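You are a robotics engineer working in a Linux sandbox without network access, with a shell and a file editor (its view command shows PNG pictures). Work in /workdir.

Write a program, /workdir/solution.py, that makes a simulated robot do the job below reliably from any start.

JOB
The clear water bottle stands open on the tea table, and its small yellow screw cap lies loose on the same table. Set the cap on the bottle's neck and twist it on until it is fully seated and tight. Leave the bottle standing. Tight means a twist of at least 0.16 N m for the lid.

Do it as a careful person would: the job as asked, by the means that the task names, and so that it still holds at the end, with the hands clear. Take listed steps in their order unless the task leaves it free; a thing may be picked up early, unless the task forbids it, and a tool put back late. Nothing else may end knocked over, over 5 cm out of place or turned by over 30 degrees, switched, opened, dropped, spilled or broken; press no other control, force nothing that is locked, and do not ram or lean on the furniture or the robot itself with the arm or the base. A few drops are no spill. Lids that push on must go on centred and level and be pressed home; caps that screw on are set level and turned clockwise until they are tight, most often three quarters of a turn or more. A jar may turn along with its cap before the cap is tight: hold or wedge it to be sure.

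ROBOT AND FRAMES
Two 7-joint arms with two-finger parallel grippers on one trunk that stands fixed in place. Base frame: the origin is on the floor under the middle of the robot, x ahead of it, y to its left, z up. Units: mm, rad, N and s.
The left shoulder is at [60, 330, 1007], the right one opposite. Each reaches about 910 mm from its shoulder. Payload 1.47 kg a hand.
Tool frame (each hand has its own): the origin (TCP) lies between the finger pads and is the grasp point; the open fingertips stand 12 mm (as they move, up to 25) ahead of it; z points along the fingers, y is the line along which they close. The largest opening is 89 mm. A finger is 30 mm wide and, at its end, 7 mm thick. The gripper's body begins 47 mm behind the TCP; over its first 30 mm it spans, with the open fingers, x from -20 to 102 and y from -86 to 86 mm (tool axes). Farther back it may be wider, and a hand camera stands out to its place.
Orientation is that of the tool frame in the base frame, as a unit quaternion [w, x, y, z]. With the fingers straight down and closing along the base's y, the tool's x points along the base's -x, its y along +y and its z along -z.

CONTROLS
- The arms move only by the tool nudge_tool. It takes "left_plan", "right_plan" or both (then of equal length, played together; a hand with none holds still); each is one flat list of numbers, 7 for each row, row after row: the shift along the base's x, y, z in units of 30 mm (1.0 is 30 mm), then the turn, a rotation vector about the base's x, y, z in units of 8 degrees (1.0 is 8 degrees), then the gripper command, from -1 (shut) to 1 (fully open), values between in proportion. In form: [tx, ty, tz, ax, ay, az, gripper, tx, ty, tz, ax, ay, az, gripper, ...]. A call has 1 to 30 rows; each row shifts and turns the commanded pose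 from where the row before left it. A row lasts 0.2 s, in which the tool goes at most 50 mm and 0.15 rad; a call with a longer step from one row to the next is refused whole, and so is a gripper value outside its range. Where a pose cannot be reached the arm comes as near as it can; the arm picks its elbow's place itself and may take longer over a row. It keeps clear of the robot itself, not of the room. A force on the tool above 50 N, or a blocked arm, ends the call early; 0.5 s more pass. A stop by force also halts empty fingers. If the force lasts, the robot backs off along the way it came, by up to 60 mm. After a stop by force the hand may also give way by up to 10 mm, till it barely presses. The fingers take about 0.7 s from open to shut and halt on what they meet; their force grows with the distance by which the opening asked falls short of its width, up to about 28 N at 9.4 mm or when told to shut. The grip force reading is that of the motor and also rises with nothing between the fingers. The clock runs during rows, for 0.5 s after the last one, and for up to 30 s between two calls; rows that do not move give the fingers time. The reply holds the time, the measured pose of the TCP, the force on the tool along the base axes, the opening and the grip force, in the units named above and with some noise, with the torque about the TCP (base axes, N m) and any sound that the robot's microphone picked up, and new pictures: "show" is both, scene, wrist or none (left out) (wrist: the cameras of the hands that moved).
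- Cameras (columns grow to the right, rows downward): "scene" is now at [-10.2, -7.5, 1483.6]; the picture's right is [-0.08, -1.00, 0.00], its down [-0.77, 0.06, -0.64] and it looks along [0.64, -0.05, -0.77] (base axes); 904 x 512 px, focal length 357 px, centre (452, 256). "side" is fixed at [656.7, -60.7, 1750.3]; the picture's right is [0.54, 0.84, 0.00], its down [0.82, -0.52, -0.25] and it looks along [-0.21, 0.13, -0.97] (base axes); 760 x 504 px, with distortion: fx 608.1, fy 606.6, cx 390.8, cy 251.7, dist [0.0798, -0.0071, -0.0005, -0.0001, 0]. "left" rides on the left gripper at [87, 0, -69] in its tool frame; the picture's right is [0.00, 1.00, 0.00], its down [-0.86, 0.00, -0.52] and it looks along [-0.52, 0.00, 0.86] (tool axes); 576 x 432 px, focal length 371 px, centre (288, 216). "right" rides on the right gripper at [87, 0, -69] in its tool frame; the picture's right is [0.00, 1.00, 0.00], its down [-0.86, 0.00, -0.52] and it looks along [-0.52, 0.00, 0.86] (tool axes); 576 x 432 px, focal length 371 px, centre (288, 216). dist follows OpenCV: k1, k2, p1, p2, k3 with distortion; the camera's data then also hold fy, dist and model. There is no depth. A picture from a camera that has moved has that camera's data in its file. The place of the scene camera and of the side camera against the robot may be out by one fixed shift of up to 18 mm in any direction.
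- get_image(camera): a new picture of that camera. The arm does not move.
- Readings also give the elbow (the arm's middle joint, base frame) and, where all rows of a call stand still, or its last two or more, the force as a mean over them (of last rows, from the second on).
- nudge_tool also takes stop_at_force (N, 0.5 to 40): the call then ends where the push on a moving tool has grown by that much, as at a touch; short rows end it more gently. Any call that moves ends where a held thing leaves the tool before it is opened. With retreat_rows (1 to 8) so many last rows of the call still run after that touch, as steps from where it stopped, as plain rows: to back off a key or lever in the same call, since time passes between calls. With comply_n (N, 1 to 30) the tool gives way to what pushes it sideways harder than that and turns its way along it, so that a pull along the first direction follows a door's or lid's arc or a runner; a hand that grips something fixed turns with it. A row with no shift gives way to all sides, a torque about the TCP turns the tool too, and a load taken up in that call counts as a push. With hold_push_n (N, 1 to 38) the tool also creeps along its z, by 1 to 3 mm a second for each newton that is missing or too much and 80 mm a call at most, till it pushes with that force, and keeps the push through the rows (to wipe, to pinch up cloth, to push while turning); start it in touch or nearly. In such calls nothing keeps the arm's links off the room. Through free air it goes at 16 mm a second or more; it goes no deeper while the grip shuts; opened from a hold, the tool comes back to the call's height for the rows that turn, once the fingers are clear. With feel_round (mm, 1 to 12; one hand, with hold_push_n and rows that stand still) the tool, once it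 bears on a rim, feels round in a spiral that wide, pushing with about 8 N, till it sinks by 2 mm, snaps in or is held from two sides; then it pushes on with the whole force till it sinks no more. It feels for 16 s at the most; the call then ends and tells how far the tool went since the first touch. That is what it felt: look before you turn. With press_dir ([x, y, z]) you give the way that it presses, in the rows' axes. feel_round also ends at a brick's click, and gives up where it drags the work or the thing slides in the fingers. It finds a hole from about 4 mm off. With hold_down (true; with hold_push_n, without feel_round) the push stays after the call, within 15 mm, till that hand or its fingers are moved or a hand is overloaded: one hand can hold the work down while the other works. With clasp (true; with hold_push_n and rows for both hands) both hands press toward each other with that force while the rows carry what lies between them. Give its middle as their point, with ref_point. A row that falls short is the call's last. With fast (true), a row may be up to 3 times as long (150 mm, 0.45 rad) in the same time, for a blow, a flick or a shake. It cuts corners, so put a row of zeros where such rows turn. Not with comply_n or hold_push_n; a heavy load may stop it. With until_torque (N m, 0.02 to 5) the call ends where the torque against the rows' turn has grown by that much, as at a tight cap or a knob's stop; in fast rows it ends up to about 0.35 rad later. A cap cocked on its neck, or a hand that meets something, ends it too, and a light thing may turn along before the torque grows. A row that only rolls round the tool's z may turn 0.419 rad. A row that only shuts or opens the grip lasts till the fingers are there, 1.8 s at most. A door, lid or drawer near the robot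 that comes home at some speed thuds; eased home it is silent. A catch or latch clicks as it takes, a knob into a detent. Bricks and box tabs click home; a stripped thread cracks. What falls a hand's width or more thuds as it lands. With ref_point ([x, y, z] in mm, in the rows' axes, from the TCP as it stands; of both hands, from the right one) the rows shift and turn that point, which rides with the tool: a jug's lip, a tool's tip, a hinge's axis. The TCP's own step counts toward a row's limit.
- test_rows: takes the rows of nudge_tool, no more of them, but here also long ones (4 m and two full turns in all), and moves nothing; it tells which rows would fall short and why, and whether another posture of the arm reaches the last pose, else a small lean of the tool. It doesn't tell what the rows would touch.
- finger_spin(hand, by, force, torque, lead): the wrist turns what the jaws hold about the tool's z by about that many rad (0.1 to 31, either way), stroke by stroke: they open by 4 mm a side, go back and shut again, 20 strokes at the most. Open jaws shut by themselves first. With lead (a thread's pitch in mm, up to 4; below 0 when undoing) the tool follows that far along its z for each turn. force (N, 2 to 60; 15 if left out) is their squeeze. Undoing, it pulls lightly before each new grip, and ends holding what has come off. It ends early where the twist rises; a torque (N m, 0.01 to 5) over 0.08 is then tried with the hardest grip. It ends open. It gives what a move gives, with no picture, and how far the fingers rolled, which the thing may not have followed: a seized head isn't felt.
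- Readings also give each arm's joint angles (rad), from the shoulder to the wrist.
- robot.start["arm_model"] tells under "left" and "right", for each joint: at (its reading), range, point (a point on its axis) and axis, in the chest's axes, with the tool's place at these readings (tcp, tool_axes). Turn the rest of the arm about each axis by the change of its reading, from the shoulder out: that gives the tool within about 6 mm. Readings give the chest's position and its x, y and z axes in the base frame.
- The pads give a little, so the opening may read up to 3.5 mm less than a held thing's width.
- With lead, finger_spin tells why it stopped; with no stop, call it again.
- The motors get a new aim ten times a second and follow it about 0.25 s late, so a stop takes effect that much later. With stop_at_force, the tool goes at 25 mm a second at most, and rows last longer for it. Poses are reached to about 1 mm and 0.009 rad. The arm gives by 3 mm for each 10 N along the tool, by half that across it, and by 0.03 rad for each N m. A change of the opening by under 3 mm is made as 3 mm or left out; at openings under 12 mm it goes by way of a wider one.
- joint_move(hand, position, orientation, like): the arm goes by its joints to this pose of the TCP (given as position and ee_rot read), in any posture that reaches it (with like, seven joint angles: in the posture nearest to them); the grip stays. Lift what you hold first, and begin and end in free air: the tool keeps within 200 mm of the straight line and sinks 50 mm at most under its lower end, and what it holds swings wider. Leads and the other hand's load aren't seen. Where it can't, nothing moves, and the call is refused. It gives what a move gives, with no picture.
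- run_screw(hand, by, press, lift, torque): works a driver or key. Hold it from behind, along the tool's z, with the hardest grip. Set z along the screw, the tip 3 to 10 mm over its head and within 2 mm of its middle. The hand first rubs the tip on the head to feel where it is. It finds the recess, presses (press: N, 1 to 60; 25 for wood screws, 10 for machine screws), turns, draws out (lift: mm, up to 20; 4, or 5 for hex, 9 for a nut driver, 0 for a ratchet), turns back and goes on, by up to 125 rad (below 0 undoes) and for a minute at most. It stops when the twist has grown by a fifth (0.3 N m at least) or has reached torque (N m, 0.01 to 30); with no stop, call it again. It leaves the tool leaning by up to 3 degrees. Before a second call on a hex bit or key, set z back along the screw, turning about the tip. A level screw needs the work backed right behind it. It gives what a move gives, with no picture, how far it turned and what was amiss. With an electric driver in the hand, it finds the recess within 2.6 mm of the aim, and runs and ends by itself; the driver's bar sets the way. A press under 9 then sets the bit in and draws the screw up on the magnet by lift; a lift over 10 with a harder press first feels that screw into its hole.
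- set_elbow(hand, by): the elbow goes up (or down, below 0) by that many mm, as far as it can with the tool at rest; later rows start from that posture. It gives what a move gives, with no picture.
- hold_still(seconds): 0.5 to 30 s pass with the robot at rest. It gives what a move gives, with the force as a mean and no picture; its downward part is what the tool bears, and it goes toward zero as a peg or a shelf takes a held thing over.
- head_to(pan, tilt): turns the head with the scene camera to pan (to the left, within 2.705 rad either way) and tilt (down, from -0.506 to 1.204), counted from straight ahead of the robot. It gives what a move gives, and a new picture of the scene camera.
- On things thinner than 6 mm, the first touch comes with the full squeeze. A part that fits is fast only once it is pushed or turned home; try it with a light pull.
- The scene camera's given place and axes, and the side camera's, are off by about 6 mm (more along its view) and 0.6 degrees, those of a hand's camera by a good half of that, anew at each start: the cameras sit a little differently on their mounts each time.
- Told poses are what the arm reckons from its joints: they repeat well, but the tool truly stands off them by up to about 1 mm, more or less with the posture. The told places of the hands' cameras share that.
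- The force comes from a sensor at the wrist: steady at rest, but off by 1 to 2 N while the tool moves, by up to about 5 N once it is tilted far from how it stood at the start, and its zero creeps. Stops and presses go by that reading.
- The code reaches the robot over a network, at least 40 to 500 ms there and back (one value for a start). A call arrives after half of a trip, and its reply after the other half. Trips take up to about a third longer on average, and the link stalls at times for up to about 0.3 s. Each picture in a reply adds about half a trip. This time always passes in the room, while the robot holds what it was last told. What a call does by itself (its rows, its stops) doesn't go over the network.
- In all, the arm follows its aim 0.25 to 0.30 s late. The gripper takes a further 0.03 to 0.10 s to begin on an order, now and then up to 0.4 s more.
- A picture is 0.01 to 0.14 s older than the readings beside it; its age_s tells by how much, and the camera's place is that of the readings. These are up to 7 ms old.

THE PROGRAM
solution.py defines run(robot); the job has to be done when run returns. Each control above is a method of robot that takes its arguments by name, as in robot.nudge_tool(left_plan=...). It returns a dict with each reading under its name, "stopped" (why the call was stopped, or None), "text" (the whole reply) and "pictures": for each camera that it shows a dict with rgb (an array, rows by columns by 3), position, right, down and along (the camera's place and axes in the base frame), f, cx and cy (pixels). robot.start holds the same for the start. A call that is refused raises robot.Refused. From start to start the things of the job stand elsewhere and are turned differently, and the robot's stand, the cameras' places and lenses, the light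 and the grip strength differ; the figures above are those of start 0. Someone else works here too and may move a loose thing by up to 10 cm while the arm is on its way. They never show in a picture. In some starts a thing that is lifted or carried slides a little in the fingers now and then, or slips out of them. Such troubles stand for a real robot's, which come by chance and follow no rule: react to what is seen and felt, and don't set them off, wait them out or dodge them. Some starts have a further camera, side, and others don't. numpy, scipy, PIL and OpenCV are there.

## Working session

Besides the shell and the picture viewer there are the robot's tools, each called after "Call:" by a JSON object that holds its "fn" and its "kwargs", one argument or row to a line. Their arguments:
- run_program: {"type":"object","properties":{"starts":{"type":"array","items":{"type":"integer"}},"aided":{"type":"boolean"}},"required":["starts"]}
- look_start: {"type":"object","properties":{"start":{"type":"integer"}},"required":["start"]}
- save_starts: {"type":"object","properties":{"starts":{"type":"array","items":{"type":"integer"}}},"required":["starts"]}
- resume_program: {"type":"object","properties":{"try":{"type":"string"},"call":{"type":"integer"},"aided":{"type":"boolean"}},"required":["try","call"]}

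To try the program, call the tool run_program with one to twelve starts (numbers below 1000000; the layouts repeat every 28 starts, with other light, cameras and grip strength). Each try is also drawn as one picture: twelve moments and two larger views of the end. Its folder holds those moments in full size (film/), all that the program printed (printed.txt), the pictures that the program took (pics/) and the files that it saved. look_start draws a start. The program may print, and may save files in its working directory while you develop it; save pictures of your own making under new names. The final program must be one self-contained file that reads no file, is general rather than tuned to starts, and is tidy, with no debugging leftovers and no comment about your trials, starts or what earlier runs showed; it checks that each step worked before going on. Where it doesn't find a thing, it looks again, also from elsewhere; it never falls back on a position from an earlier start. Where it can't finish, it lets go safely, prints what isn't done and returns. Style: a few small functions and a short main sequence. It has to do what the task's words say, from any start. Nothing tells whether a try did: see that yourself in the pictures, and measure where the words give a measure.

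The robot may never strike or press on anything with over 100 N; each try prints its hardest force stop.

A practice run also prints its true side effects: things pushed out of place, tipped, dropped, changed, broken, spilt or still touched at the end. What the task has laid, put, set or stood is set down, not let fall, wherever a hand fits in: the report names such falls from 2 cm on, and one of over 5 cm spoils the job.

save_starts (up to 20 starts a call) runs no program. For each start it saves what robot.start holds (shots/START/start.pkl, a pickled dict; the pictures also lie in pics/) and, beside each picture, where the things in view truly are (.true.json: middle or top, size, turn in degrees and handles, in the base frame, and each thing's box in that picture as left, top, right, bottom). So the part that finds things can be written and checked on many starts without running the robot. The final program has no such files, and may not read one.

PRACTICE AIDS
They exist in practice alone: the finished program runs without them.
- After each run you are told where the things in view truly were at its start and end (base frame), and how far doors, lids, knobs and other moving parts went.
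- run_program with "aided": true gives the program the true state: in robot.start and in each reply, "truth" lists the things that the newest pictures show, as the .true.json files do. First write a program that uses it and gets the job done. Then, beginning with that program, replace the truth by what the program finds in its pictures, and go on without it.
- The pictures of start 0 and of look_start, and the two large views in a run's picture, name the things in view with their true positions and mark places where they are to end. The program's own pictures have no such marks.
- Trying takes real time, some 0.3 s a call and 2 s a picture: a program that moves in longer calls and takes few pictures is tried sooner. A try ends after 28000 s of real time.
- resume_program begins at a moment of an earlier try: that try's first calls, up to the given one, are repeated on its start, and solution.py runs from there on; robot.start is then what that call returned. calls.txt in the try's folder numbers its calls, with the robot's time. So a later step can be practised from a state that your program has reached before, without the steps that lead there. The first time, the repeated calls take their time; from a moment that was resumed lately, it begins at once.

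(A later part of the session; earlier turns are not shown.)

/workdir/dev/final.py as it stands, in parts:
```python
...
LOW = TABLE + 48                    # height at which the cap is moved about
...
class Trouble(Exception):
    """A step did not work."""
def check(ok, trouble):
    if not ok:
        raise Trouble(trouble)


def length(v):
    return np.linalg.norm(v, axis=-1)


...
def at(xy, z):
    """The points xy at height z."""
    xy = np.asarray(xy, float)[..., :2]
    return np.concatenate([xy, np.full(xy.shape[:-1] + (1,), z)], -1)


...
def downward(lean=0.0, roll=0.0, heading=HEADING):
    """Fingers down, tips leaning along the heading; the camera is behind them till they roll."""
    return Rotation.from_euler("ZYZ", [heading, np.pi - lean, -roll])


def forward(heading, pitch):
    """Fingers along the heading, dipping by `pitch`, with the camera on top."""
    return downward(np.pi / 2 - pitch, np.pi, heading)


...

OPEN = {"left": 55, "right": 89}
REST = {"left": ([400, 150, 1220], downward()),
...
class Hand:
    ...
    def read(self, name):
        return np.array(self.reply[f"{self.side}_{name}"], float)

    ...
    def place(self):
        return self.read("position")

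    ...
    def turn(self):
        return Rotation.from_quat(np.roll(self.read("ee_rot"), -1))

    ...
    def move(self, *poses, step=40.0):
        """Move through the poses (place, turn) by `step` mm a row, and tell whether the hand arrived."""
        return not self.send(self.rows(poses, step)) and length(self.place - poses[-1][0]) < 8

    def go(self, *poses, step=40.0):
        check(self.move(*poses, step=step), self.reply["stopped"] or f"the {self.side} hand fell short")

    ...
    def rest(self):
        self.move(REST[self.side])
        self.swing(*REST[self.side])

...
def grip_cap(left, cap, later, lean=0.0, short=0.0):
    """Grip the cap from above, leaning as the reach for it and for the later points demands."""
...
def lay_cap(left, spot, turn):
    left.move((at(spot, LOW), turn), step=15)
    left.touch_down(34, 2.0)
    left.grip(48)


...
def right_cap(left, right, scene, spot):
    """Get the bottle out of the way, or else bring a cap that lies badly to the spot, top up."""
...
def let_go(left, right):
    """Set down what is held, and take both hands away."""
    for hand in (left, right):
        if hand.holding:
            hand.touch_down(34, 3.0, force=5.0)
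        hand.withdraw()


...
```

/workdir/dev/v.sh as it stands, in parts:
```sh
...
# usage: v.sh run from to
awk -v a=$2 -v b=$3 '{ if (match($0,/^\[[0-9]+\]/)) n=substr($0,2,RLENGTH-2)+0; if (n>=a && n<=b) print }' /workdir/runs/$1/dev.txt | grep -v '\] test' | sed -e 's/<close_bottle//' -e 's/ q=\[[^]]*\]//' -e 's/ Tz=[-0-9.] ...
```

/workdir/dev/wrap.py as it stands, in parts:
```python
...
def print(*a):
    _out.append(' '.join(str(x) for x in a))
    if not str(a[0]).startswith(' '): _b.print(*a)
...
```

Call:
{"fn": "run_program", "kwargs": {
  "starts": [4,8,11,17,21,25,23,22,16,3],
  "aided": true
}}

```text
start 4: the program ran to its end; ended at 583 s after 335 calls; force stops 0; side effects: none; picture: runs/023_start4/film.png
truly, at the start (base frame, mm): water bottle middle [740.0, -127.0, 906.0], turned 17.0 degrees
truly, at the end (base frame, mm): water bottle middle [739.0, -124.0, 906.0], turned 19.0 degrees; lid middle [739.0, -124.0, 1010.0], turned 10.0 degrees
truly, parts that move: kettle lid turns from 0 (shut) to 82 (open) degrees: -0 at the start, -0 to -0 on the way, -0 at the end; kettle switch turns from 0 (shut) to 14 (open) degrees: 0 at the start, 0 to 0 on the way, 0 at the end
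Trouble: CASE on edge -0.6.
Done: the cap is seated and tight, and the bottle stands in its place.

start 8: the program ran to its end; ended at 349 s after 180 calls; force stops 0; side effects: none; picture: runs/023_start8/film.png
truly, at the start (base frame, mm): water bottle middle [729.0, -60.0, 906.0], turned 92.0 degrees
truly, at the end (base frame, mm): water bottle middle [717.0, -55.0, 906.0], turned 95.0 degrees; lid middle [717.0, -55.0, 1010.0], turned 80.0 degrees
truly, parts that move: kettle lid turns from 0 (shut) to 82 (open) degrees: -0 at the start, -0 to -0 on the way, -0 at the end; kettle switch turns from 0 (shut) to 14 (open) degrees: 0 at the start, 0 to 0 on the way, 0 at the end
Trouble: CASE loose on neck.
CASE fake gap
Done: the cap is seated and tight, and the bottle stands in its place.

start 11: the program ran to its end; ended at 402 s after 199 calls; force stops 0; side effects: none; picture: runs/023_start11/film.png
truly, at the start (base frame, mm): water bottle middle [740.0, -201.0, 906.0], turned 166.0 degrees
truly, at the end (base frame, mm): water bottle middle [741.0, -201.0, 906.0], turned 167.0 degrees; lid middle [741.0, -201.0, 1010.0], turned 69.0 degrees
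truly, parts that move: kettle lid turns from 0 (shut) to 82 (open) degrees: -0 at the start, -0 to -0 on the way, -0 at the end; kettle switch turns from 0 (shut) to 14 (open) degrees: 0 at the start, 0 to 0 on the way, 0 at the end
Trouble: CASE loose on neck.
CASE fake gap
Done: the cap is seated and tight, and the bottle stands in its place.

start 17: the program ran to its end; ended at 821 s after 429 calls; force stops 0; side effects: none; picture: runs/023_start17/film.png
truly, at the start (base frame, mm): water bottle middle [740.0, -96.0, 906.0], turned 96.0 degrees
truly, at the end (base frame, mm): water bottle middle [739.0, -95.0, 906.0], turned 63.0 degrees; lid middle [739.0, -95.0, 1010.0], turned 80.0 degrees
truly, parts that move: kettle lid turns from 0 (shut) to 82 (open) degrees: -0 at the start, -0 to -0 on the way, -0 at the end; kettle switch turns from 0 (shut) to 14 (open) degrees: 0 at the start, 0 to 0 on the way, 0 at the end
Trouble: CASE on edge -1.1.
Trouble: the bottle slid in the fingers.
Trouble: stopped in row 9 (left hand): the held thing left the tool; the commanded pose is now the measured one.
Trouble: the bottle slid in the fingers.
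Done: the cap is seated and tight, and the bottle stands in its place.

start 21: the program ran to its end; ended at 266 s after 134 calls; force stops 0; side effects: water bottle tipped; spilled 213 ml or g; water bottle was pushed out of place; something was spilt; picture: runs/023_start21/film.png
truly, at the start (base frame, mm): water bottle middle [738.0, -158.0, 906.0], turned -19.0 degrees
truly, at the end (base frame, mm): water bottle middle [837.0, 333.0, 32.0], turned 103.0 degrees; mug middle [730.0, -270.0, 847.0], turned -90.0 degrees; lid middle [656.0, -12.0, 816.0], turned 15.0 degrees
truly, parts that move: kettle lid turns from 0 (shut) to 82 (open) degrees: -0 at the start, -0 to -0 on the way, -0 at the end; kettle switch turns from 0 (shut) to 14 (open) degrees: 0 at the start, 0 to 0 on the way, 0 at the end
Trouble: the bottle slid in the fingers.
Trouble: CASE on edge -1.3.
The bottle or the cap is not to be seen.
Not done: the cap is not screwed on.

start 25: the program ran to its end; ended at 265 s after 106 calls; force stops 0; side effects: water bottle tipped; spilled 216 ml or g; water bottle was pushed out of place; something was spilt; picture: runs/023_start25/film.png
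truly, at the start (base frame, mm): water bottle middle [812.0, -152.0, 906.0], turned -148.0 degrees
truly, at the end (base frame, mm): water bottle middle [822.0, 429.0, 32.0], turned 111.0 degrees; mug middle [730.0, -270.0, 847.0], turned -90.0 degrees; lid middle [667.0, -7.0, 816.0], turned -164.0 degrees
truly, parts that move: kettle lid turns from 0 (shut) to 82 (open) degrees: -0 at the start, -0 to -0 on the way, -0 at the end; kettle switch turns from 0 (shut) to 14 (open) degrees: 0 at the start, 0 to 0 on the way, 0 at the end
Trouble: CASE on edge -1.3.
The bottle or the cap is not to be seen.
Not done: the cap is not screwed on.

start 23: the program ran to its end; ended at 253 s after 116 calls; force stops 0; side effects: water bottle tipped; spilled 214 ml or g; water bottle was pushed out of place; something was spilt; picture: runs/023_start23/film.png
truly, at the start (base frame, mm): water bottle middle [919.0, -250.0, 906.0], turned -8.0 degrees
truly, at the end (base frame, mm): water bottle middle [1139.0, 459.0, 32.0], turned 170.0 degrees
truly, parts that move: kettle lid turns from 0 (shut) to 82 (open) degrees: -0 at the start, -0 to -0 on the way, -0 at the end; kettle switch turns from 0 (shut) to 14 (open) degrees: 0 at the start, 0 to 0 on the way, 0 at the end
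Trouble: CASE on edge -1.3.
The bottle or the cap is not to be seen.
Not done: the cap is not screwed on.

start 22: the program ran to its end; ended at 352 s after 184 calls; force stops 0; side effects: none; picture: runs/023_start22/film.png
truly, at the start (base frame, mm): water bottle middle [793.0, -137.0, 906.0], turned 148.0 degrees
truly, at the end (base frame, mm): water bottle middle [801.0, -137.0, 906.0], turned 149.0 degrees; lid middle [801.0, -137.0, 1010.0], turned 145.0 degrees
truly, parts that move: kettle lid turns from 0 (shut) to 82 (open) degrees: -0 at the start, -0 to -0 on the way, -0 at the end; kettle switch turns from 0 (shut) to 14 (open) degrees: 0 at the start, 0 to 0 on the way, 0 at the end
Trouble: stopped in row 12 (left hand): the held thing left the tool; the commanded pose is now the measured one.
Done: the cap is seated and tight, and the bottle stands in its place.

start 16: the program ran to its end; ended at 362 s after 184 calls; force stops 0; side effects: none; picture: runs/023_start16/film.png
truly, at the start (base frame, mm): water bottle middle [850.0, -34.0, 906.0], turned 74.0 degrees
truly, at the end (base frame, mm): water bottle middle [856.0, -30.0, 906.0], turned 74.0 degrees; lid middle [856.0, -30.0, 1010.0], turned 76.0 degrees
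truly, parts that move: kettle lid turns from 0 (shut) to 82 (open) degrees: -0 at the start, -0 to -0 on the way, -0 at the end; kettle switch turns from 0 (shut) to 14 (open) degrees: 0 at the start, 0 to 0 on the way, 0 at the end
Trouble: CASE loose on neck.
CASE fake gap
Done: the cap is seated and tight, and the bottle stands in its place.

start 3: the program ran to its end; ended at 645 s after 362 calls; force stops 0; side effects: none; picture: runs/023_start3/film.png
truly, at the start (base frame, mm): water bottle middle [754.0, -188.0, 906.0], turned 39.0 degrees
truly, at the end (base frame, mm): water bottle middle [754.0, -185.0, 906.0], turned 26.0 degrees; lid middle [754.0, -185.0, 1010.0], turned 80.0 degrees; mug middle [730.0, -320.0, 847.0], turned -90.0 degrees
truly, parts that move: kettle lid turns from 0 (shut) to 82 (open) degrees: -0 at the start, -0 to -0 on the way, -0 at the end; kettle switch turns from 0 (shut) to 14 (open) degrees: 0 at the start, 0 to 0 on the way, 0 at the end
Trouble: CASE on edge -1.1.
Done: the cap is seated and tight, and the bottle stands in its place.
```

```bash
cd /workdir; for r in 25 21 23; do echo == $r; grep -B9 "CASE on edge" runs/023_start$r/dev.txt | sed -e 's/<close_bottle//' -e 's/ q=\[[^]]*\]//' | cut -c1-230 | tail -7; grep "work_spot" runs/023_start$r/dev.txt | tail -1; done; echo == 17; grep -E "Trouble|'wat'|touch_down<(carry|let_go)" runs/023_start17/dev.txt | awk '/wat/ {match($0,/\(.wat.[^)]*\)/); w=substr($0,RSTART,RLENGTH); if (w!=p) print $1, $4, w; p=w; next} {print substr($0,1,120)}'
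```

```text
== 25
[69] t=133 l grip<grip_cap<set_cap<close_bottle p=[659.6, 51.0, 827.6] F=[-0.4, 0.4, 0.5] Tz=-0.03 w=31.7  
[70] t=135 l move<go<set_cap<close_bottle p=[655.3, 12.0, 848.1] F=[-0.5, 0.0, 0.4] Tz=-0.02 w=31.7  
[71] t=139 l move<go<set_cap<close_bottle p=[656.5, 11.4, 848.2] F=[0.4, 0.3, 0.2] Tz=-0.03 w=31.7  
[72] t=141 l move<lay_cap<set_cap<close_bottle p=[656.0, 11.5, 848.0] F=[0.9, 1.4, -0.4] Tz=-0.2 w=31.7  
[73] t=145 l touch_down<lay_cap<set_cap<close_bottle p=[656.0, 11.6, 825.7] F=[0.9, 1.2, 0.0] Tz=-0.16 w=31.7 stopped in row 14 (left hand): the force on the tool changed by as much as was asked; the commanded pose now lies on the
[74] t=147 l grip<lay_cap<set_cap<close_bottle p=[656.0, 11.6, 825.8] F=[0.8, 1.6, -0.3] Tz=-0.2 w=47.5  
Trouble: CASE on edge -1.3.
   work_spot [625.0, 200.0]
== 21
[97] t=149 l grip<grip_cap<set_cap<close_bottle p=[661.1, 51.0, 828.5] F=[0.3, 0.3, 0.0] Tz=0.0 w=31.6  
[98] t=150 l move<go<set_cap<close_bottle p=[651.1, 8.7, 848.2] F=[0.6, 0.3, -0.5] Tz=0.01 w=31.6  
[99] t=154 l move<go<set_cap<close_bottle p=[649.1, 8.4, 847.3] F=[0.7, -0.3, -0.1] Tz=-0.01 w=31.6  
[100] t=156 l move<lay_cap<set_cap<close_bottle p=[650.8, 8.6, 848.9] F=[1.0, 0.1, 0.3] Tz=-0.12 w=31.6  
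[101] t=160 l touch_down<lay_cap<set_cap<close_bottle p=[651.1, 8.3, 825.0] F=[1.1, -0.1, 0.7] Tz=-0.12 w=31.6 stopped in row 15 (left hand): the force on the tool changed by as much as was asked; the commanded pose now lies on th
[102] t=161 l grip<lay_cap<set_cap<close_bottle p=[651.0, 8.3, 825.2] F=[1.2, -0.1, 1.2] Tz=-0.16 w=47.5  
Trouble: CASE on edge -1.3.
   work_spot [620.0, 200.0]
== 23
[79] t=130 l grip<grip_cap<set_cap<close_bottle p=[713.6, 54.3, 828.5] F=[-0.1, 0.1, 1.7] Tz=0.0 w=31.7  
[80] t=132 l move<go<set_cap<close_bottle p=[706.9, 17.7, 846.6] F=[-0.1, -0.2, 0.3] Tz=0.02 w=31.7  
[81] t=135 l move<go<set_cap<close_bottle p=[707.0, 16.7, 848.3] F=[-0.1, 0.1, -0.1] Tz=0.01 w=31.7  
[82] t=137 l move<lay_cap<set_cap<close_bottle p=[706.6, 18.3, 848.6] F=[-1.0, -0.3, 1.2] Tz=0.14 w=31.7  
[83] t=141 l touch_down<lay_cap<set_cap<close_bottle p=[707.1, 18.6, 825.0] F=[-0.7, -0.2, 1.2] Tz=0.09 w=31.7 stopped in row 14 (left hand): the force on the tool changed by as much as was asked; the commanded pose now lies on th
[84] t=143 l grip<lay_cap<set_cap<close_bottle p=[707.1, 18.7, 825.0] F=[-0.5, 0.3, 1.6] Tz=0.05 w=47.5  
Trouble: CASE on edge -1.3.
   work_spot [685.0, 205.0]
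== 17
[6] look<survey<survey ('wat', 740, -96, 906, 0, 96)
[45] t=81 r touch_down<carry_bottle<move_bottle<close_bottle<close_bottle p=[675.8, 145.2, 931.1] F=[1.1, 0.2, -2.0] Tz=
[53] look<grip_cap<set_cap<close_bottle<close_bottle ('wat', 680, 149, 906, 0, 114)
Trouble: CASE on edge -1.1.
[69] look<survey<survey ('wat', 677, 167, 906, 0, 77)
Trouble: the bottle slid in the fingers.
[92] t=182 r touch_down<let_go p=[672.8, 164.9, 952.3] F=[0.5, 1.5, 1.2] Tz=0.05 w=62.0 q=[0.7, 0.8, 0.0, 1.6, -0.0, -0.
[97] look<survey<survey ('wat', 675, 168, 906, 0, 80)
[145] t=274 r touch_down<carry_bottle<move_bottle<right_cap<close_bottle<close_bottle p=[700.2, -234.1, 932.5] F=[1.4, 0
[154] look<survey<survey ('wat', 704, -233, 906, 0, 53)
Trouble: stopped in row 9 (left hand): the held thing left the tool; the commanded pose is now the measured one.
[291] t=570 r touch_down<carry_bottle<move_bottle<close_bottle<close_bottle p=[675.4, 144.9, 932.8] F=[0.9, -0.2, -2.2] 
[304] look<grip_cap<set_cap<set_cap<close_bottle<close_bottle ('wat', 679, 148, 906, 0, 82)
[317] look<inspect<screw_cap<screw_cap<close_bottle<close_bottle ('wat', 680, 148, 906, 0, 82)
[325] look<inspect<screw_cap<screw_cap<close_bottle<close_bottle ('wat', 680, 148, 907, 0, 82)
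[337] t=678 r touch_down<let_go p=[680.0, 147.9, 872.6] F=[0.8, -0.1, 0.3] Tz=0.08 w=59.7 q=[0.5, 1.2, 0.3, 1.5, -0.0, -
[342] look<survey<survey ('wat', 680, 148, 906, 0, 82)
Trouble: the bottle slid in the fingers.
[365] t=724 r touch_down<let_go p=[676.5, 146.1, 952.3] F=[0.9, 0.4, 0.3] Tz=0.09 w=60.1 q=[0.7, 0.7, 0.0, 1.7, 0.0, -0.
[370] look<survey<survey ('wat', 683, 151, 906, 0, 81)
[411] t=795 r touch_down<carry_bottle<move_bottle p=[734.1, -97.2, 932.0] F=[0.3, 0.1, -2.1] Tz=0.02 w=60.4 q=[0.3, 0.6,
[420] look<survey<survey ('wat', 739, -95, 906, 0, 63)
```

View /workdir/runs/023_start25/film.png

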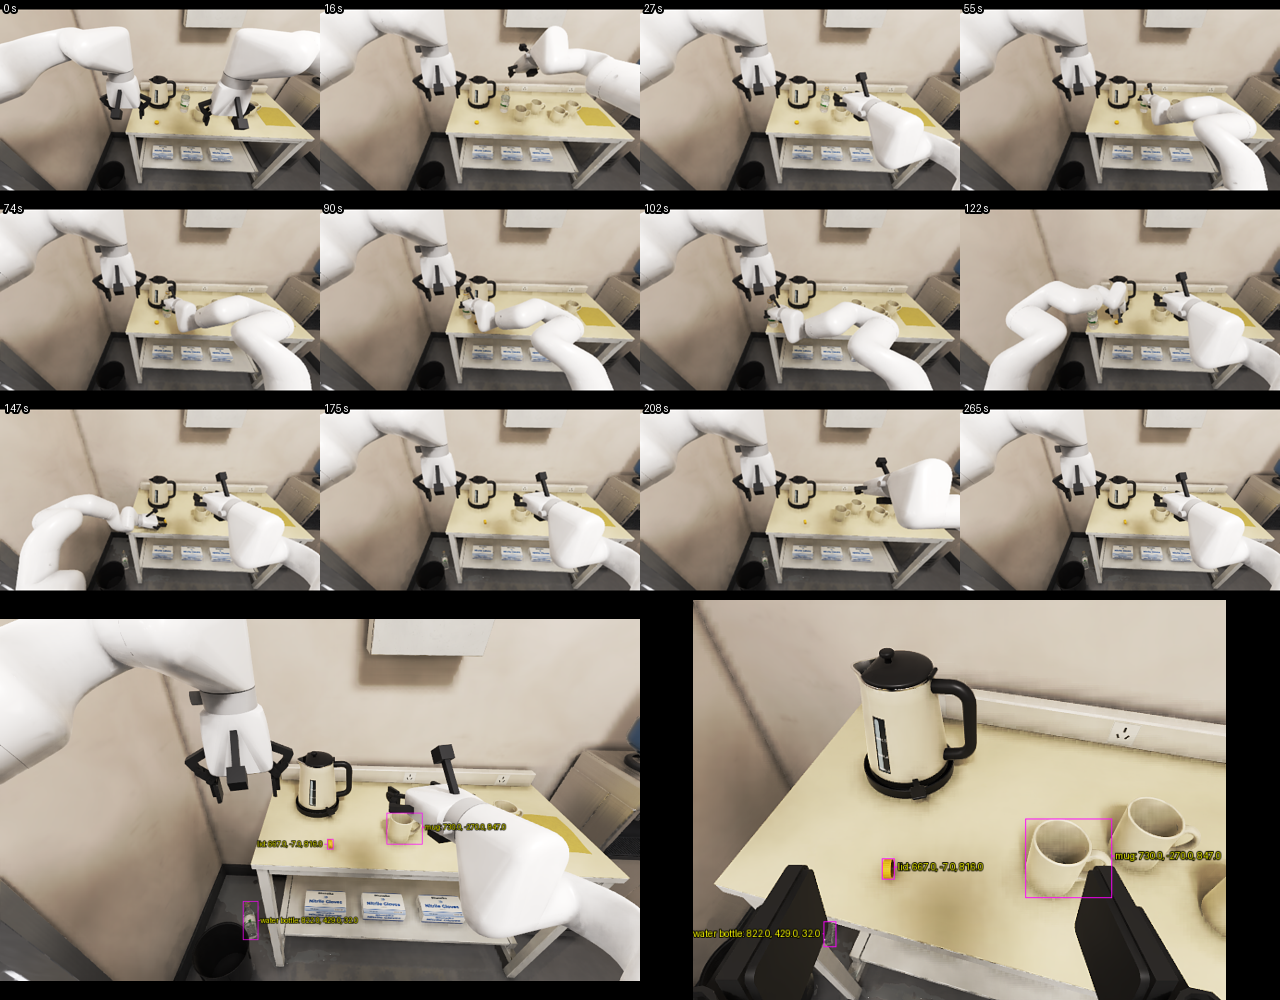

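```bash
cd /workdir; cat > dev/exp_edge.py <<'E'

import os as _os
_h = [-1.3, -1.3, -1.0, -.5][int.from_bytes(_os.urandom(1), 'big') % 4]
_todo, _cb, _topple = [1], close_bottle, topple_cap
def topple_cap(left):
    print('CASE topple'); return _topple(left)
def close_bottle(left, right, scene, first):
    if _todo:
        _todo.pop(); cap = scene.cap
        grip_cap(left, cap, [], lean=0.3, short=8)
        lean = np.arccos(-left.turn.apply([0, 0, 1])[2])
        left.go((at(cap, LOW), left.turn))
        left.go((at(cap, LOW), downward(lean, np.pi / 2, -.3)), (at(cap, LOW), downward(.35, np.pi, _h)))
        lay_cap(left, cap, downward(1.535 - lean, np.pi, _h))
        raise Trouble(f'CASE on edge {_h}')
    return _cb(left, right, scene, first)
E
cp dev/final.py dev/final_v5.py; cat dev/final.py dev/exp_edge.py dev/wrap.py > solution.py; python3 -c "import ast;ast.parse(open('solution.py').read())"
```

```text
(no output)
```

Call:
{"fn": "run_program", "kwargs": {
  "starts": [3,5,7,11,18,23,25,26],
  "aided": true
}}

```text
start 3: the program ran to its end; ended at 490 s after 256 calls; force stops 0; side effects: none; picture: runs/024_start3/film.png
truly, at the start (base frame, mm): water bottle middle [754.0, -188.0, 906.0], turned 39.0 degrees
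truly, at the end (base frame, mm): water bottle middle [755.0, -186.0, 906.0], turned 38.0 degrees; lid middle [755.0, -186.0, 1010.0], turned 121.0 degrees; mug middle [730.0, -320.0, 847.0], turned -90.0 degrees
truly, parts that move: kettle lid turns from 0 (shut) to 82 (open) degrees: -0 at the start, -0 to -0 on the way, -0 at the end; kettle switch turns from 0 (shut) to 14 (open) degrees: 0 at the start, 0 to 0 on the way, 0 at the end
Trouble: CASE on edge -1.3.
CASE topple
Done: the cap is seated and tight, and the bottle stands in its place.

start 5: the program ran to its end; ended at 628 s after 330 calls; force stops 0; side effects: none; picture: runs/024_start5/film.png
truly, at the start (base frame, mm): water bottle middle [814.0, -120.0, 906.0], turned -9.0 degrees; lid middle [570.0, 100.0, 806.0], turned 0.0 degrees; mug middle [630.0, -220.0, 847.0], turned -90.0 degrees
truly, at the end (base frame, mm): water bottle middle [819.0, -120.0, 906.0], turned 0.0 degrees; mug middle [630.0, -220.0, 847.0], turned -90.0 degrees; lid middle [819.0, -120.0, 1010.0], turned -144.0 degrees; mug middle [710.0, -350.0, 847.0], turned -90.0 degrees
truly, parts that move: kettle lid turns from 0 (shut) to 82 (open) degrees: -0 at the start, -0 to -0 on the way, -0 at the end; kettle switch turns from 0 (shut) to 14 (open) degrees: 0 at the start, 0 to 0 on the way, 0 at the end
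Trouble: CASE on edge -0.5.
Trouble: the bottle slid in the fingers.
Trouble: the bottle slid in the fingers.
Done: the cap is seated and tight, and the bottle stands in its place.

start 7: the program ran to its end; ended at 480 s after 262 calls; force stops 0; side effects: none; picture: runs/024_start7/film.png
truly, at the start (base frame, mm): water bottle middle [628.0, -177.0, 906.0], turned -145.0 degrees
truly, at the end (base frame, mm): water bottle middle [636.0, -173.0, 906.0], turned -150.0 degrees; lid middle [636.0, -173.0, 1010.0], turned 124.0 degrees; mug middle [730.0, -220.0, 847.0], turned -90.0 degrees
truly, parts that move: kettle lid turns from 0 (shut) to 82 (open) degrees: -0 at the start, -0 to -0 on the way, -0 at the end; kettle switch turns from 0 (shut) to 14 (open) degrees: 0 at the start, 0 to 0 on the way, 0 at the end
Trouble: CASE on edge -1.3.
CASE topple
Done: the cap is seated and tight, and the bottle stands in its place.

start 11: the program ran to its end; ended at 526 s after 263 calls; force stops 0; side effects: none; picture: runs/024_start11/film.png
truly, at the start (base frame, mm): water bottle middle [740.0, -201.0, 906.0], turned 166.0 degrees
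truly, at the end (base frame, mm): water bottle middle [741.0, -202.0, 906.0], turned 169.0 degrees; lid middle [741.0, -202.0, 1010.0], turned 135.0 degrees
truly, parts that move: kettle lid turns from 0 (shut) to 82 (open) degrees: -0 at the start, -0 to -0 on the way, -0 at the end; kettle switch turns from 0 (shut) to 14 (open) degrees: 0 at the start, 0 to 0 on the way, 0 at the end
Trouble: CASE on edge -1.3.
CASE topple
Done: the cap is seated and tight, and the bottle stands in its place.

start 18: the program ran to its end; ended at 502 s after 281 calls; force stops 0; side effects: none; picture: runs/024_start18/film.png
truly, at the start (base frame, mm): water bottle middle [629.0, -205.0, 906.0], turned -72.0 degrees
truly, at the end (base frame, mm): water bottle middle [639.0, -201.0, 906.0], turned -62.0 degrees; lid middle [639.0, -201.0, 1010.0], turned -178.0 degrees; mug middle [730.0, -220.0, 847.0], turned -90.0 degrees
truly, parts that move: kettle lid turns from 0 (shut) to 82 (open) degrees: -0 at the start, -0 to -0 on the way, -0 at the end; kettle switch turns from 0 (shut) to 14 (open) degrees: 0 at the start, 0 to 0 on the way, 0 at the end
Trouble: CASE on edge -0.5.
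Done: the cap is seated and tight, and the bottle stands in its place.

start 23: the program ran to its end; ended at 512 s after 278 calls; force stops 0; side effects: none; picture: runs/024_start23/film.png
truly, at the start (base frame, mm): water bottle middle [919.0, -250.0, 906.0], turned -8.0 degrees
truly, at the end (base frame, mm): water bottle middle [917.0, -248.0, 906.0], turned -9.0 degrees
truly, parts that move: kettle lid turns from 0 (shut) to 82 (open) degrees: -0 at the start, -0 to -0 on the way, -0 at the end; kettle switch turns from 0 (shut) to 14 (open) degrees: 0 at the start, 0 to 0 on the way, 0 at the end
Trouble: CASE on edge -1.3.
CASE topple
Done: the cap is seated and tight, and the bottle stands in its place.

start 25: the program ran to its end; ended at 557 s after 256 calls; force stops 0; side effects: none; picture: runs/024_start25/film.png
truly, at the start (base frame, mm): water bottle middle [812.0, -152.0, 906.0], turned -148.0 degrees
truly, at the end (base frame, mm): water bottle middle [811.0, -149.0, 906.0], turned -151.0 degrees; lid middle [811.0, -149.0, 1010.0], turned 106.0 degrees; mug middle [730.0, -270.0, 847.0], turned -90.0 degrees
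truly, parts that move: kettle lid turns from 0 (shut) to 82 (open) degrees: -0 at the start, -0 to -0 on the way, -0 at the end; kettle switch turns from 0 (shut) to 14 (open) degrees: 0 at the start, 0 to 0 on the way, 0 at the end
Trouble: CASE on edge -1.3.
CASE topple
Done: the cap is seated and tight, and the bottle stands in its place.

start 26: the program ran to its end; ended at 519 s after 290 calls; force stops 0; side effects: none; picture: runs/024_start26/film.png
truly, at the start (base frame, mm): water bottle middle [637.0, -188.0, 906.0], turned 93.0 degrees
truly, at the end (base frame, mm): water bottle middle [642.0, -188.0, 906.0], turned 89.0 degrees; lid middle [642.0, -188.0, 1010.0], turned 63.0 degrees; mug middle [730.0, -270.0, 847.0], turned -90.0 degrees
truly, parts that move: kettle lid turns from 0 (shut) to 82 (open) degrees: -0 at the start, -0 to -0 on the way, -0 at the end; kettle switch turns from 0 (shut) to 14 (open) degrees: 0 at the start, 0 to 0 on the way, 0 at the end
Trouble: CASE on edge -0.5.
CASE topple
Trouble: stopped in row 8 (left hand): the held thing left the tool; the commanded pose is now the measured one.
Done: the cap is seated and tight, and the bottle stands in its place.
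```

```bash
cd /workdir; sed -n '300,640p' dev/final.py; wc -l dev/final.py; awk 'length>110' dev/final.py; python3 -m pyflakes dev/final.py 2>&1 | head -3
```

```text
    return (parts == 1 + votes[1:].argmax()) & votes[1:].any()


def read_scene(pics, first):
    """What the pictures show, or None if the bottle or the cap is missing from them."""
    bottle, cap = find(pics, CAPPED, RING), None
    if bottle is None:
        bottle, cap = find(pics, BAND, RING), find(pics, CAP, TABLE)
        if bottle is None or cap is None:
            return None
    seed = next(p for p in (first and first.cap, cap, bottle) if p is not None)
    bare = np.any([bare_table(p, seed) for p in pics], 0) | (length(GRID - bottle) < 45)
    return Scene(bottle, cap, cap is None or lies_top_up(pics, cap), bare)


def survey(left, right, first):
    """Look over the table from four places, and from more while something is missing."""
    views = [(right, ([640, -170, 1200], forward(0.26, 0.87))),
             (left, ([550, 150, 1180], downward())),
             (right, ([560, -60, 1180], forward(0.6, 0.5))),
             (right, ([480, -260, 1200], forward(0.0, 0.7))),
             (right, ([700, -30, 1200], forward(0.6, 0.87))),
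             (left, ([560, 260, 1180], downward(0.3)))]
    pics = [right.look(), left.look()]
    for hand, pose in views:
        hand.move(pose)
        pics.append(hand.look())
        hand.rest()
        scene = len(pics) >= 4 and read_scene(pics, first)
        if scene:
            return scene
    return None


# ---------------------------------------------------------------- planning

def in_reach(xy, side):
    """Whether that hand can work on a bottle that stands at xy."""
    return length(xy - SHOULDER[side]) < {"left": 649, "right": 860}[side]


def clear_of(xy, cap, margin=0):
    """Whether a bottle at xy leaves room for the left arm at the cap."""
    way = unit(SHOULDER["left"] - cap)
    under_arm = cap + np.clip((xy - cap) @ way, 0, 300)[..., None] * way
    camera = cap + downward().apply([100, 0, 0])[:2]
    return np.min([length(xy - cap) - 135, length(xy - under_arm) - 95, length(xy - camera) - 85], 0) > margin


def best_spot(bare, allowed, near, enough):
    """The allowed place with enough bare table round it, or else the most; None if there is none."""
    room = ndimage.distance_transform_edt(bare, sampling=CELL) * allowed
    score = np.minimum(room, enough) - 0.01 * length(GRID - near)
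    return GRID.reshape(-1, 2)[score.argmax()] if room.flat[score.argmax()] > 15 else None


def work_spot(scene):
    """Where the bottle should stand to be closed, or None if the cap lies in the way."""
    def fits(xy):
        return in_reach(xy, "left") & in_reach(xy, "right") & (scene.cap is None or clear_of(xy, scene.cap))

    return scene.bottle if fits(scene.bottle) else best_spot(scene.bare, fits(GRID), SHOULDER["left"], 55)


def cap_spot(first):
    """A roomy place for handling the cap, near where it lay at first."""
    span = length(GRID - SHOULDER["left"])
    spot = best_spot(first.bare | (length(GRID - first.cap) < 45), (590 < span) & (span < 750), first.cap, 85)
    check(spot is not None, "there is no free place for the cap")
    return spot


def parking_spot(scene, spot):
    """Where the bottle should stand while the cap is brought to the spot and turned over."""
    def fits(xy):
        clear = [clear_of(xy, p, margin=40) for p in np.linspace(scene.cap, spot, 4)]
        return in_reach(xy, "right") & np.all(clear, 0) & (xy[..., 1] < spot[1])

    return scene.bottle if fits(scene.bottle) else best_spot(scene.bare, fits(GRID), spot - [0, 250], 60)


def route(bare, start, goal):
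    """The way for the bottle that stays best over bare table."""
    disc = length(np.stack(np.mgrid[-9:10, -9:10], -1)) * CELL < 42
    cost = (1 + 25 * ndimage.convolve(1.0 - bare, disc / disc.sum())
            + 25 * ndimage.gaussian_filter(1.0 - bare, 40 / CELL))
    cost = (cost + np.maximum(length(GRID - SHOULDER["right"]) - 875, 0)).ravel()
    steps = [(i, j) for i in range(3) for j in range(-2, 3) if np.gcd(i, j) == 1 and (i, j) > (0, 0)]
    offsets = [i * GRID.shape[1] + j for i, j in steps]
    graph = sparse.diags([np.hypot(*s) * (cost[k:] + cost[:-k]) for s, k in zip(steps, offsets)], offsets)
    first, last = (length(GRID - p).argmin() for p in (start, goal))
    towards = sparse.csgraph.dijkstra(graph.tocsr(), False, last, return_predecessors=True)[1]
    cells = [first]
    while cells[-1] != last:
        cells.append(towards[cells[-1]])
    return [start, *GRID.reshape(-1, 2)[cells[2:-1:2]], goal]


# ---------------------------------------------------------------- the bottle

def grip_bottle(right, bottle, grip):
    right.go(beside(bottle, grip), step=20)
    check(length(right.place[:2] - bottle) < 8, "the bottle is out of reach")
    right.grip(70)
    check(55 < right.grip(0) < 66, "the bottle was not gripped")


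def carry_bottle(right, points, unloaded):
    """Carry the bottle just above the table, minding its weight; lower it, and tell whether it stands."""
    for point in points:
        right.go(beside(point, CARRY, up=18), step=12)
        check(right.load > unloaded + 2.3, "the bottle slid in the fingers")
    return right.touch_down(28, 3.0, force=5.0)


def move_bottle(right, scene, goal):
    """Stand the bottle at the goal, unless it is there already."""
    check(goal is not None, "there is no free place for the bottle")
    if goal is scene.bottle:
        return
    bottle, top = scene.bottle, CAPPED if scene.cap is None else BAND
    right.swing(*beside(bottle, CARRY, 130, 170))
    for back, up in ((130, 170), (95, 65), (55, 38)):
        right.go(beside(bottle, CARRY, back, up))
        bottle = locate(right.look(), top, RING, bottle, 25, "the bottle has moved")[:2]
    points, unloaded = route(scene.bare, bottle, goal), right.load
    grip_bottle(right, bottle, CARRY)
    if not carry_bottle(right, points, unloaded):
        carry_bottle(right, points[::-1], unloaded)
        raise Trouble("the bottle found nothing to stand on")
    right.withdraw()


# ---------------------------------------------------------------- the cap

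def grip_cap(left, cap, later, lean=0.0, short=0.0):
    """Grip the cap from above, leaning as the reach for it and for the later points demands."""
    way = unit(cap - SHOULDER["left"])
    entry = at(SHOULDER["left"] + min(590, length(cap - SHOULDER["left"])) * way, RING + 90)
    points = [p + at(8 * way, 0) for p in (entry, at(cap, TABLE + 80), at(cap, TABLE + 20), *later)]
    turns = map(downward, np.arange(lean, 0.53, 0.065))
    turn = next((t for t in turns if left.reaches(*[(p, t) for p in points])), None)
    check(turn is not None, "the cap is out of reach")
    left.grip(OPEN["left"])
    left.go((entry, turn), (at(cap, TABLE + 80), turn))
    cap = locate(left.look(), CAP, TABLE, cap, 25, "the cap has moved")
    left.go((cap + [-short, 0, 62], turn), step=10)
    left.touch_down(44, 2.5)
    check(left.place[2] < TABLE + 31.5, "the fingers did not get down round the cap")
    left.rise(2.8)
    check(10 < left.grip(0) < 35, "the cap was not gripped")


def lay_cap(left, spot, turn):
    left.move((at(spot, LOW), turn), step=15)
    left.touch_down(34, 2.0)
    left.grip(48)


def topple_cap(left):
    """Nudge a cap that stands on edge between the jaws both ways, so that it falls flat."""
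    left.grip(OPEN["left"])
    above, across = left.place + [0, 0, 15], left.turn.apply([0, 36, 0])
    left.go(*[(above + k * across, left.turn) for k in (0, 1, -1)], step=5)


def turn_cap_over(left, spot):
    """Tip the cap onto its edge, take it anew, and tip it on till its top comes up."""
    lean, steep = np.arccos(-left.turn.apply([0, 0, 1])[2]), downward(0.35, np.pi, TIPPING)
    left.go((at(spot, LOW), downward(lean, np.pi / 2, 0.0)), (at(spot, LOW), steep))
    lay_cap(left, spot, downward(1.535 - lean, np.pi, TIPPING))
    spot = spot + 18 * np.array([np.cos(TIPPING), np.sin(TIPPING)])
    left.go((left.place + [0, 0, 7], left.turn), (at(spot, TABLE + 31), steep), step=8)
    check(left.grip(0) > 10, "the cap did not stay on its edge")
    lay_cap(left, spot, downward(1.2, np.pi, TIPPING))
    left.go((left.place + [0, 0, 50], left.turn), (at(spot, TABLE + 80), steep))


def right_cap(left, right, scene, spot):
    """Get the bottle out of the way, or else bring a cap that lies badly to the spot, top up."""
    parking = parking_spot(scene, spot)
    if parking is not scene.bottle:
        return move_bottle(right, scene, parking)
    grip_cap(left, scene.cap, [at(spot, LOW)], lean=0.3, short=8)
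    if left.read("gripper_width") < 22:
        return topple_cap(left)
    left.go((at(left.place, LOW), left.turn), (at(spot, LOW), left.turn), step=20)
    return lay_cap(left, spot, left.turn) if scene.top_up else turn_cap_over(left, spot)


def seek_neck(left, bottle):
    """Lower the cap over the neck, trying close by wherever it lands on the rim."""
    turn, first, along = left.turn, left.look(), Rotation.from_euler("z", HEADING)
    neck = locate(first, BAND, RING, bottle, 25, "the bottle has moved")
    offsets = [(0.65 * i, 1.1 * j, 0) for i in range(-6, 7) for j in (-1, 0, 1) if (i + j) % 2 == 0]
    offsets = along.apply(sorted(offsets, key=lambda o: np.hypot(o[0], 1.9 * o[1])))
    for tries in (7, len(offsets)):
        left.go((at(neck, RING + 75), turn), step=20)
        pic = left.look()
        neck = fit([first, pic], BAND, locate(pic, BAND, RING, neck, 12, "the bottle has moved"))
        held = locate(pic, CAP, left.place[2] - FINGER, left.place, 15, "the cap has slipped", free=3)
        aim = left.place + neck - held + along.apply([SHADE, 0, 0])
        for offset in offsets[:tries]:
            left.go((aim + offset + [0, 0, RIM + 3], turn), step=10)
            left.touch_down(14, 1.2)
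            if left.place[2] - aim[2] < (RIM + SUNK) / 2:
                left.grip(OPEN["left"])
                return neck[:2]
    raise Trouble("the cap does not go over the neck")


def set_cap(left, bottle, cap):
    """Take the cap to the neck and set it on; where that fails, lay it back."""
    way = unit(cap - bottle)
    climb = [at(cap, TABLE + 80), at(bottle + min(160, length(cap - bottle)) * way, RING - 15),
             at(bottle + 70 * way, RING + 68)]
    grip_cap(left, cap, [*climb, at(bottle, RING + 75)])
    check(left.read("gripper_width") > 28, "the cap does not lie flat")
    try:
        left.go(*[(p, left.turn) for p in climb], step=30)
        return seek_neck(left, bottle)
    finally:
        if left.holding:
            left.move(*[(p, left.turn) for p in (at(left.place, RING + 75), *climb[::-1])], step=30)
            lay_cap(left, cap, left.turn)


def reach_over(left, bottle):
    """Bring the open left hand over a cap that is on the neck already."""
    left.go((at(bottle - [20, 0], RING + 70), downward()))
    return locate(left.look(), CAPPED, RING, bottle, 25, "the bottle has moved")[:2]


def inspect(left, bottle, side):
    """With the open left hand round the cap: the neck's place and the gap under the cap."""
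    left.go((at(bottle, RING + SUNK + FINGER), downward(roll=side)), step=5)
    pic = left.look()
    neck = locate(pic, CAPPED, RING, bottle, 20, "the cap is not on the neck")
    return neck[:2], gap(pic, neck)


def screw_cap(left, right, bottle):
    """Hold the bottle low down and twist the cap till it is both seated and tight."""
    near = inspect(left, bottle, NEAR_SIDE)[0]
    far = inspect(left, near, FAR_SIDE)[0]
    camera_error = (far - near) / 2
    right.go(beside(near + camera_error, HOLD, 120, 15))
    grip_bottle(right, near + camera_error, HOLD)
    for _ in range(3):
        axis = inspect(left, far - camera_error, FAR_SIDE)[0] - camera_error
        left.go((at(axis, RING + SUNK + FINGER), downward(roll=FAR_SIDE)), step=5)
        tight = left.spin(9)
        if tight and all(inspect(left, axis, side)[1] < 1 for side in (FAR_SIDE, NEAR_SIDE)):
            return
        if tight:
            left.spin(-4)
    raise Trouble("the cap does not screw home")


# ---------------------------------------------------------------- the job

def close_bottle(left, right, scene, first):
    """Take the next step towards a closed bottle, and tell whether it is closed now."""
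    goal = work_spot(scene)
    if scene.cap is not None and (goal is None or not scene.top_up):
        right_cap(left, right, scene, cap_spot(first))
        return False
    move_bottle(right, scene, goal)
    screw_cap(left, right, reach_over(left, goal) if scene.cap is None else set_cap(left, goal, scene.cap))
    return True


def let_go(left, right):
    """Set down what is held, and take both hands away."""
    for hand in (left, right):
        if hand.holding:
            hand.touch_down(34, 3.0, force=5.0)
        hand.withdraw()


def run(robot):
    left, right = Hand(robot, "left"), Hand(robot, "right")
    right.move(([450, -220, 1200], downward(heading=-1.44)), ([470, -170, 1190], forward(0.26, 1.05)))
    first, closed = None, False
    let_go(left, right)
    for _ in range(40):
        scene = survey(left, right, first)
        if scene is None:
            print("The bottle or the cap is not to be seen.")
            break
        first, closed = first or scene, closed and scene.cap is None
        if closed and length(scene.bottle - first.bottle) < 45:
            print("Done: the cap is seated and tight, and the bottle stands in its place.")
            return
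        try:
            if closed:
                move_bottle(right, scene, first.bottle)
            else:
                closed = close_bottle(left, right, scene, first)
        except (Trouble, robot.Refused) as trouble:
            print(f"Trouble: {trouble}.")
        let_go(left, right)
    print("Not done:", "the bottle is not back in its place." if closed else "the cap is not screwed on.")
602 dev/final.py
            evenness.append(np.percentile(red[length(disc) < 12], 10) / np.percentile(red[length(disc) < 15], 90))
python3.13: No module named pyflakes
```

```bash
cd /workdir; python3 - <<'E'
s=open('dev/final.py').read()
def rep(a,b,n=1):
    global s
    assert s.count(a)==n,(s.count(a),a)
    s=s.replace(a,b)
rep('''    check(length(right.place[:2] - bottle) < 8, "the bottle is out of reach")
''','')
rep('''            evenness.append(np.percentile(red[length(disc) < 12], 10) / np.percentile(red[length(disc) < 15], 90))
''','''            dark, bright = np.percentile(red[length(disc) < 12], 10), np.percentile(red[length(disc) < 15], 90)
            evenness.append(dark / bright)
''')
rep('right_cap(','ready_cap(',2)
rep('''OPEN = {"left": 55''','''# For each hand: its opening, its resting pose, and the joint angles that it prefers.
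OPEN = {"left": 55''')
rep('''def run(robot):
    left, right = Hand(robot, "left"), Hand(robot, "right")
    right.move(([450, -220, 1200], downward(heading=-1.44)), ([470, -170, 1190], forward(0.26, 1.05)))
    first, closed = None, False
    let_go(left, right)
''','''def get_ready(robot):
    """Turn the right hand's camera to the top, and bring both hands to rest."""
    left, right = Hand(robot, "left"), Hand(robot, "right")
    right.move(([450, -220, 1200], downward(heading=-1.44)), ([470, -170, 1190], forward(0.26, 1.05)))
    let_go(left, right)
    return left, right


def run(robot):
    left, right = get_ready(robot)
    first, closed = None, False
''')
open('dev/final.py','w').write(s)
E
cp dev/final.py solution.py; cp dev/final.py dev/final_v6.py; python3 -c "import solution"; rm -rf __pycache__; grep -n "open(\|pickle\|truth\|print(" solution.py; md5sum solution.py
```

```text
595:            print("The bottle or the cap is not to be seen.")
599:            print("Done: the cap is seated and tight, and the bottle stands in its place.")
607:            print(f"Trouble: {trouble}.")
609:    print("Not done:", "the bottle is not back in its place." if closed else "the cap is not screwed on.")
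60f210b8929c31cc9c358489e8dfd482  solution.py
```

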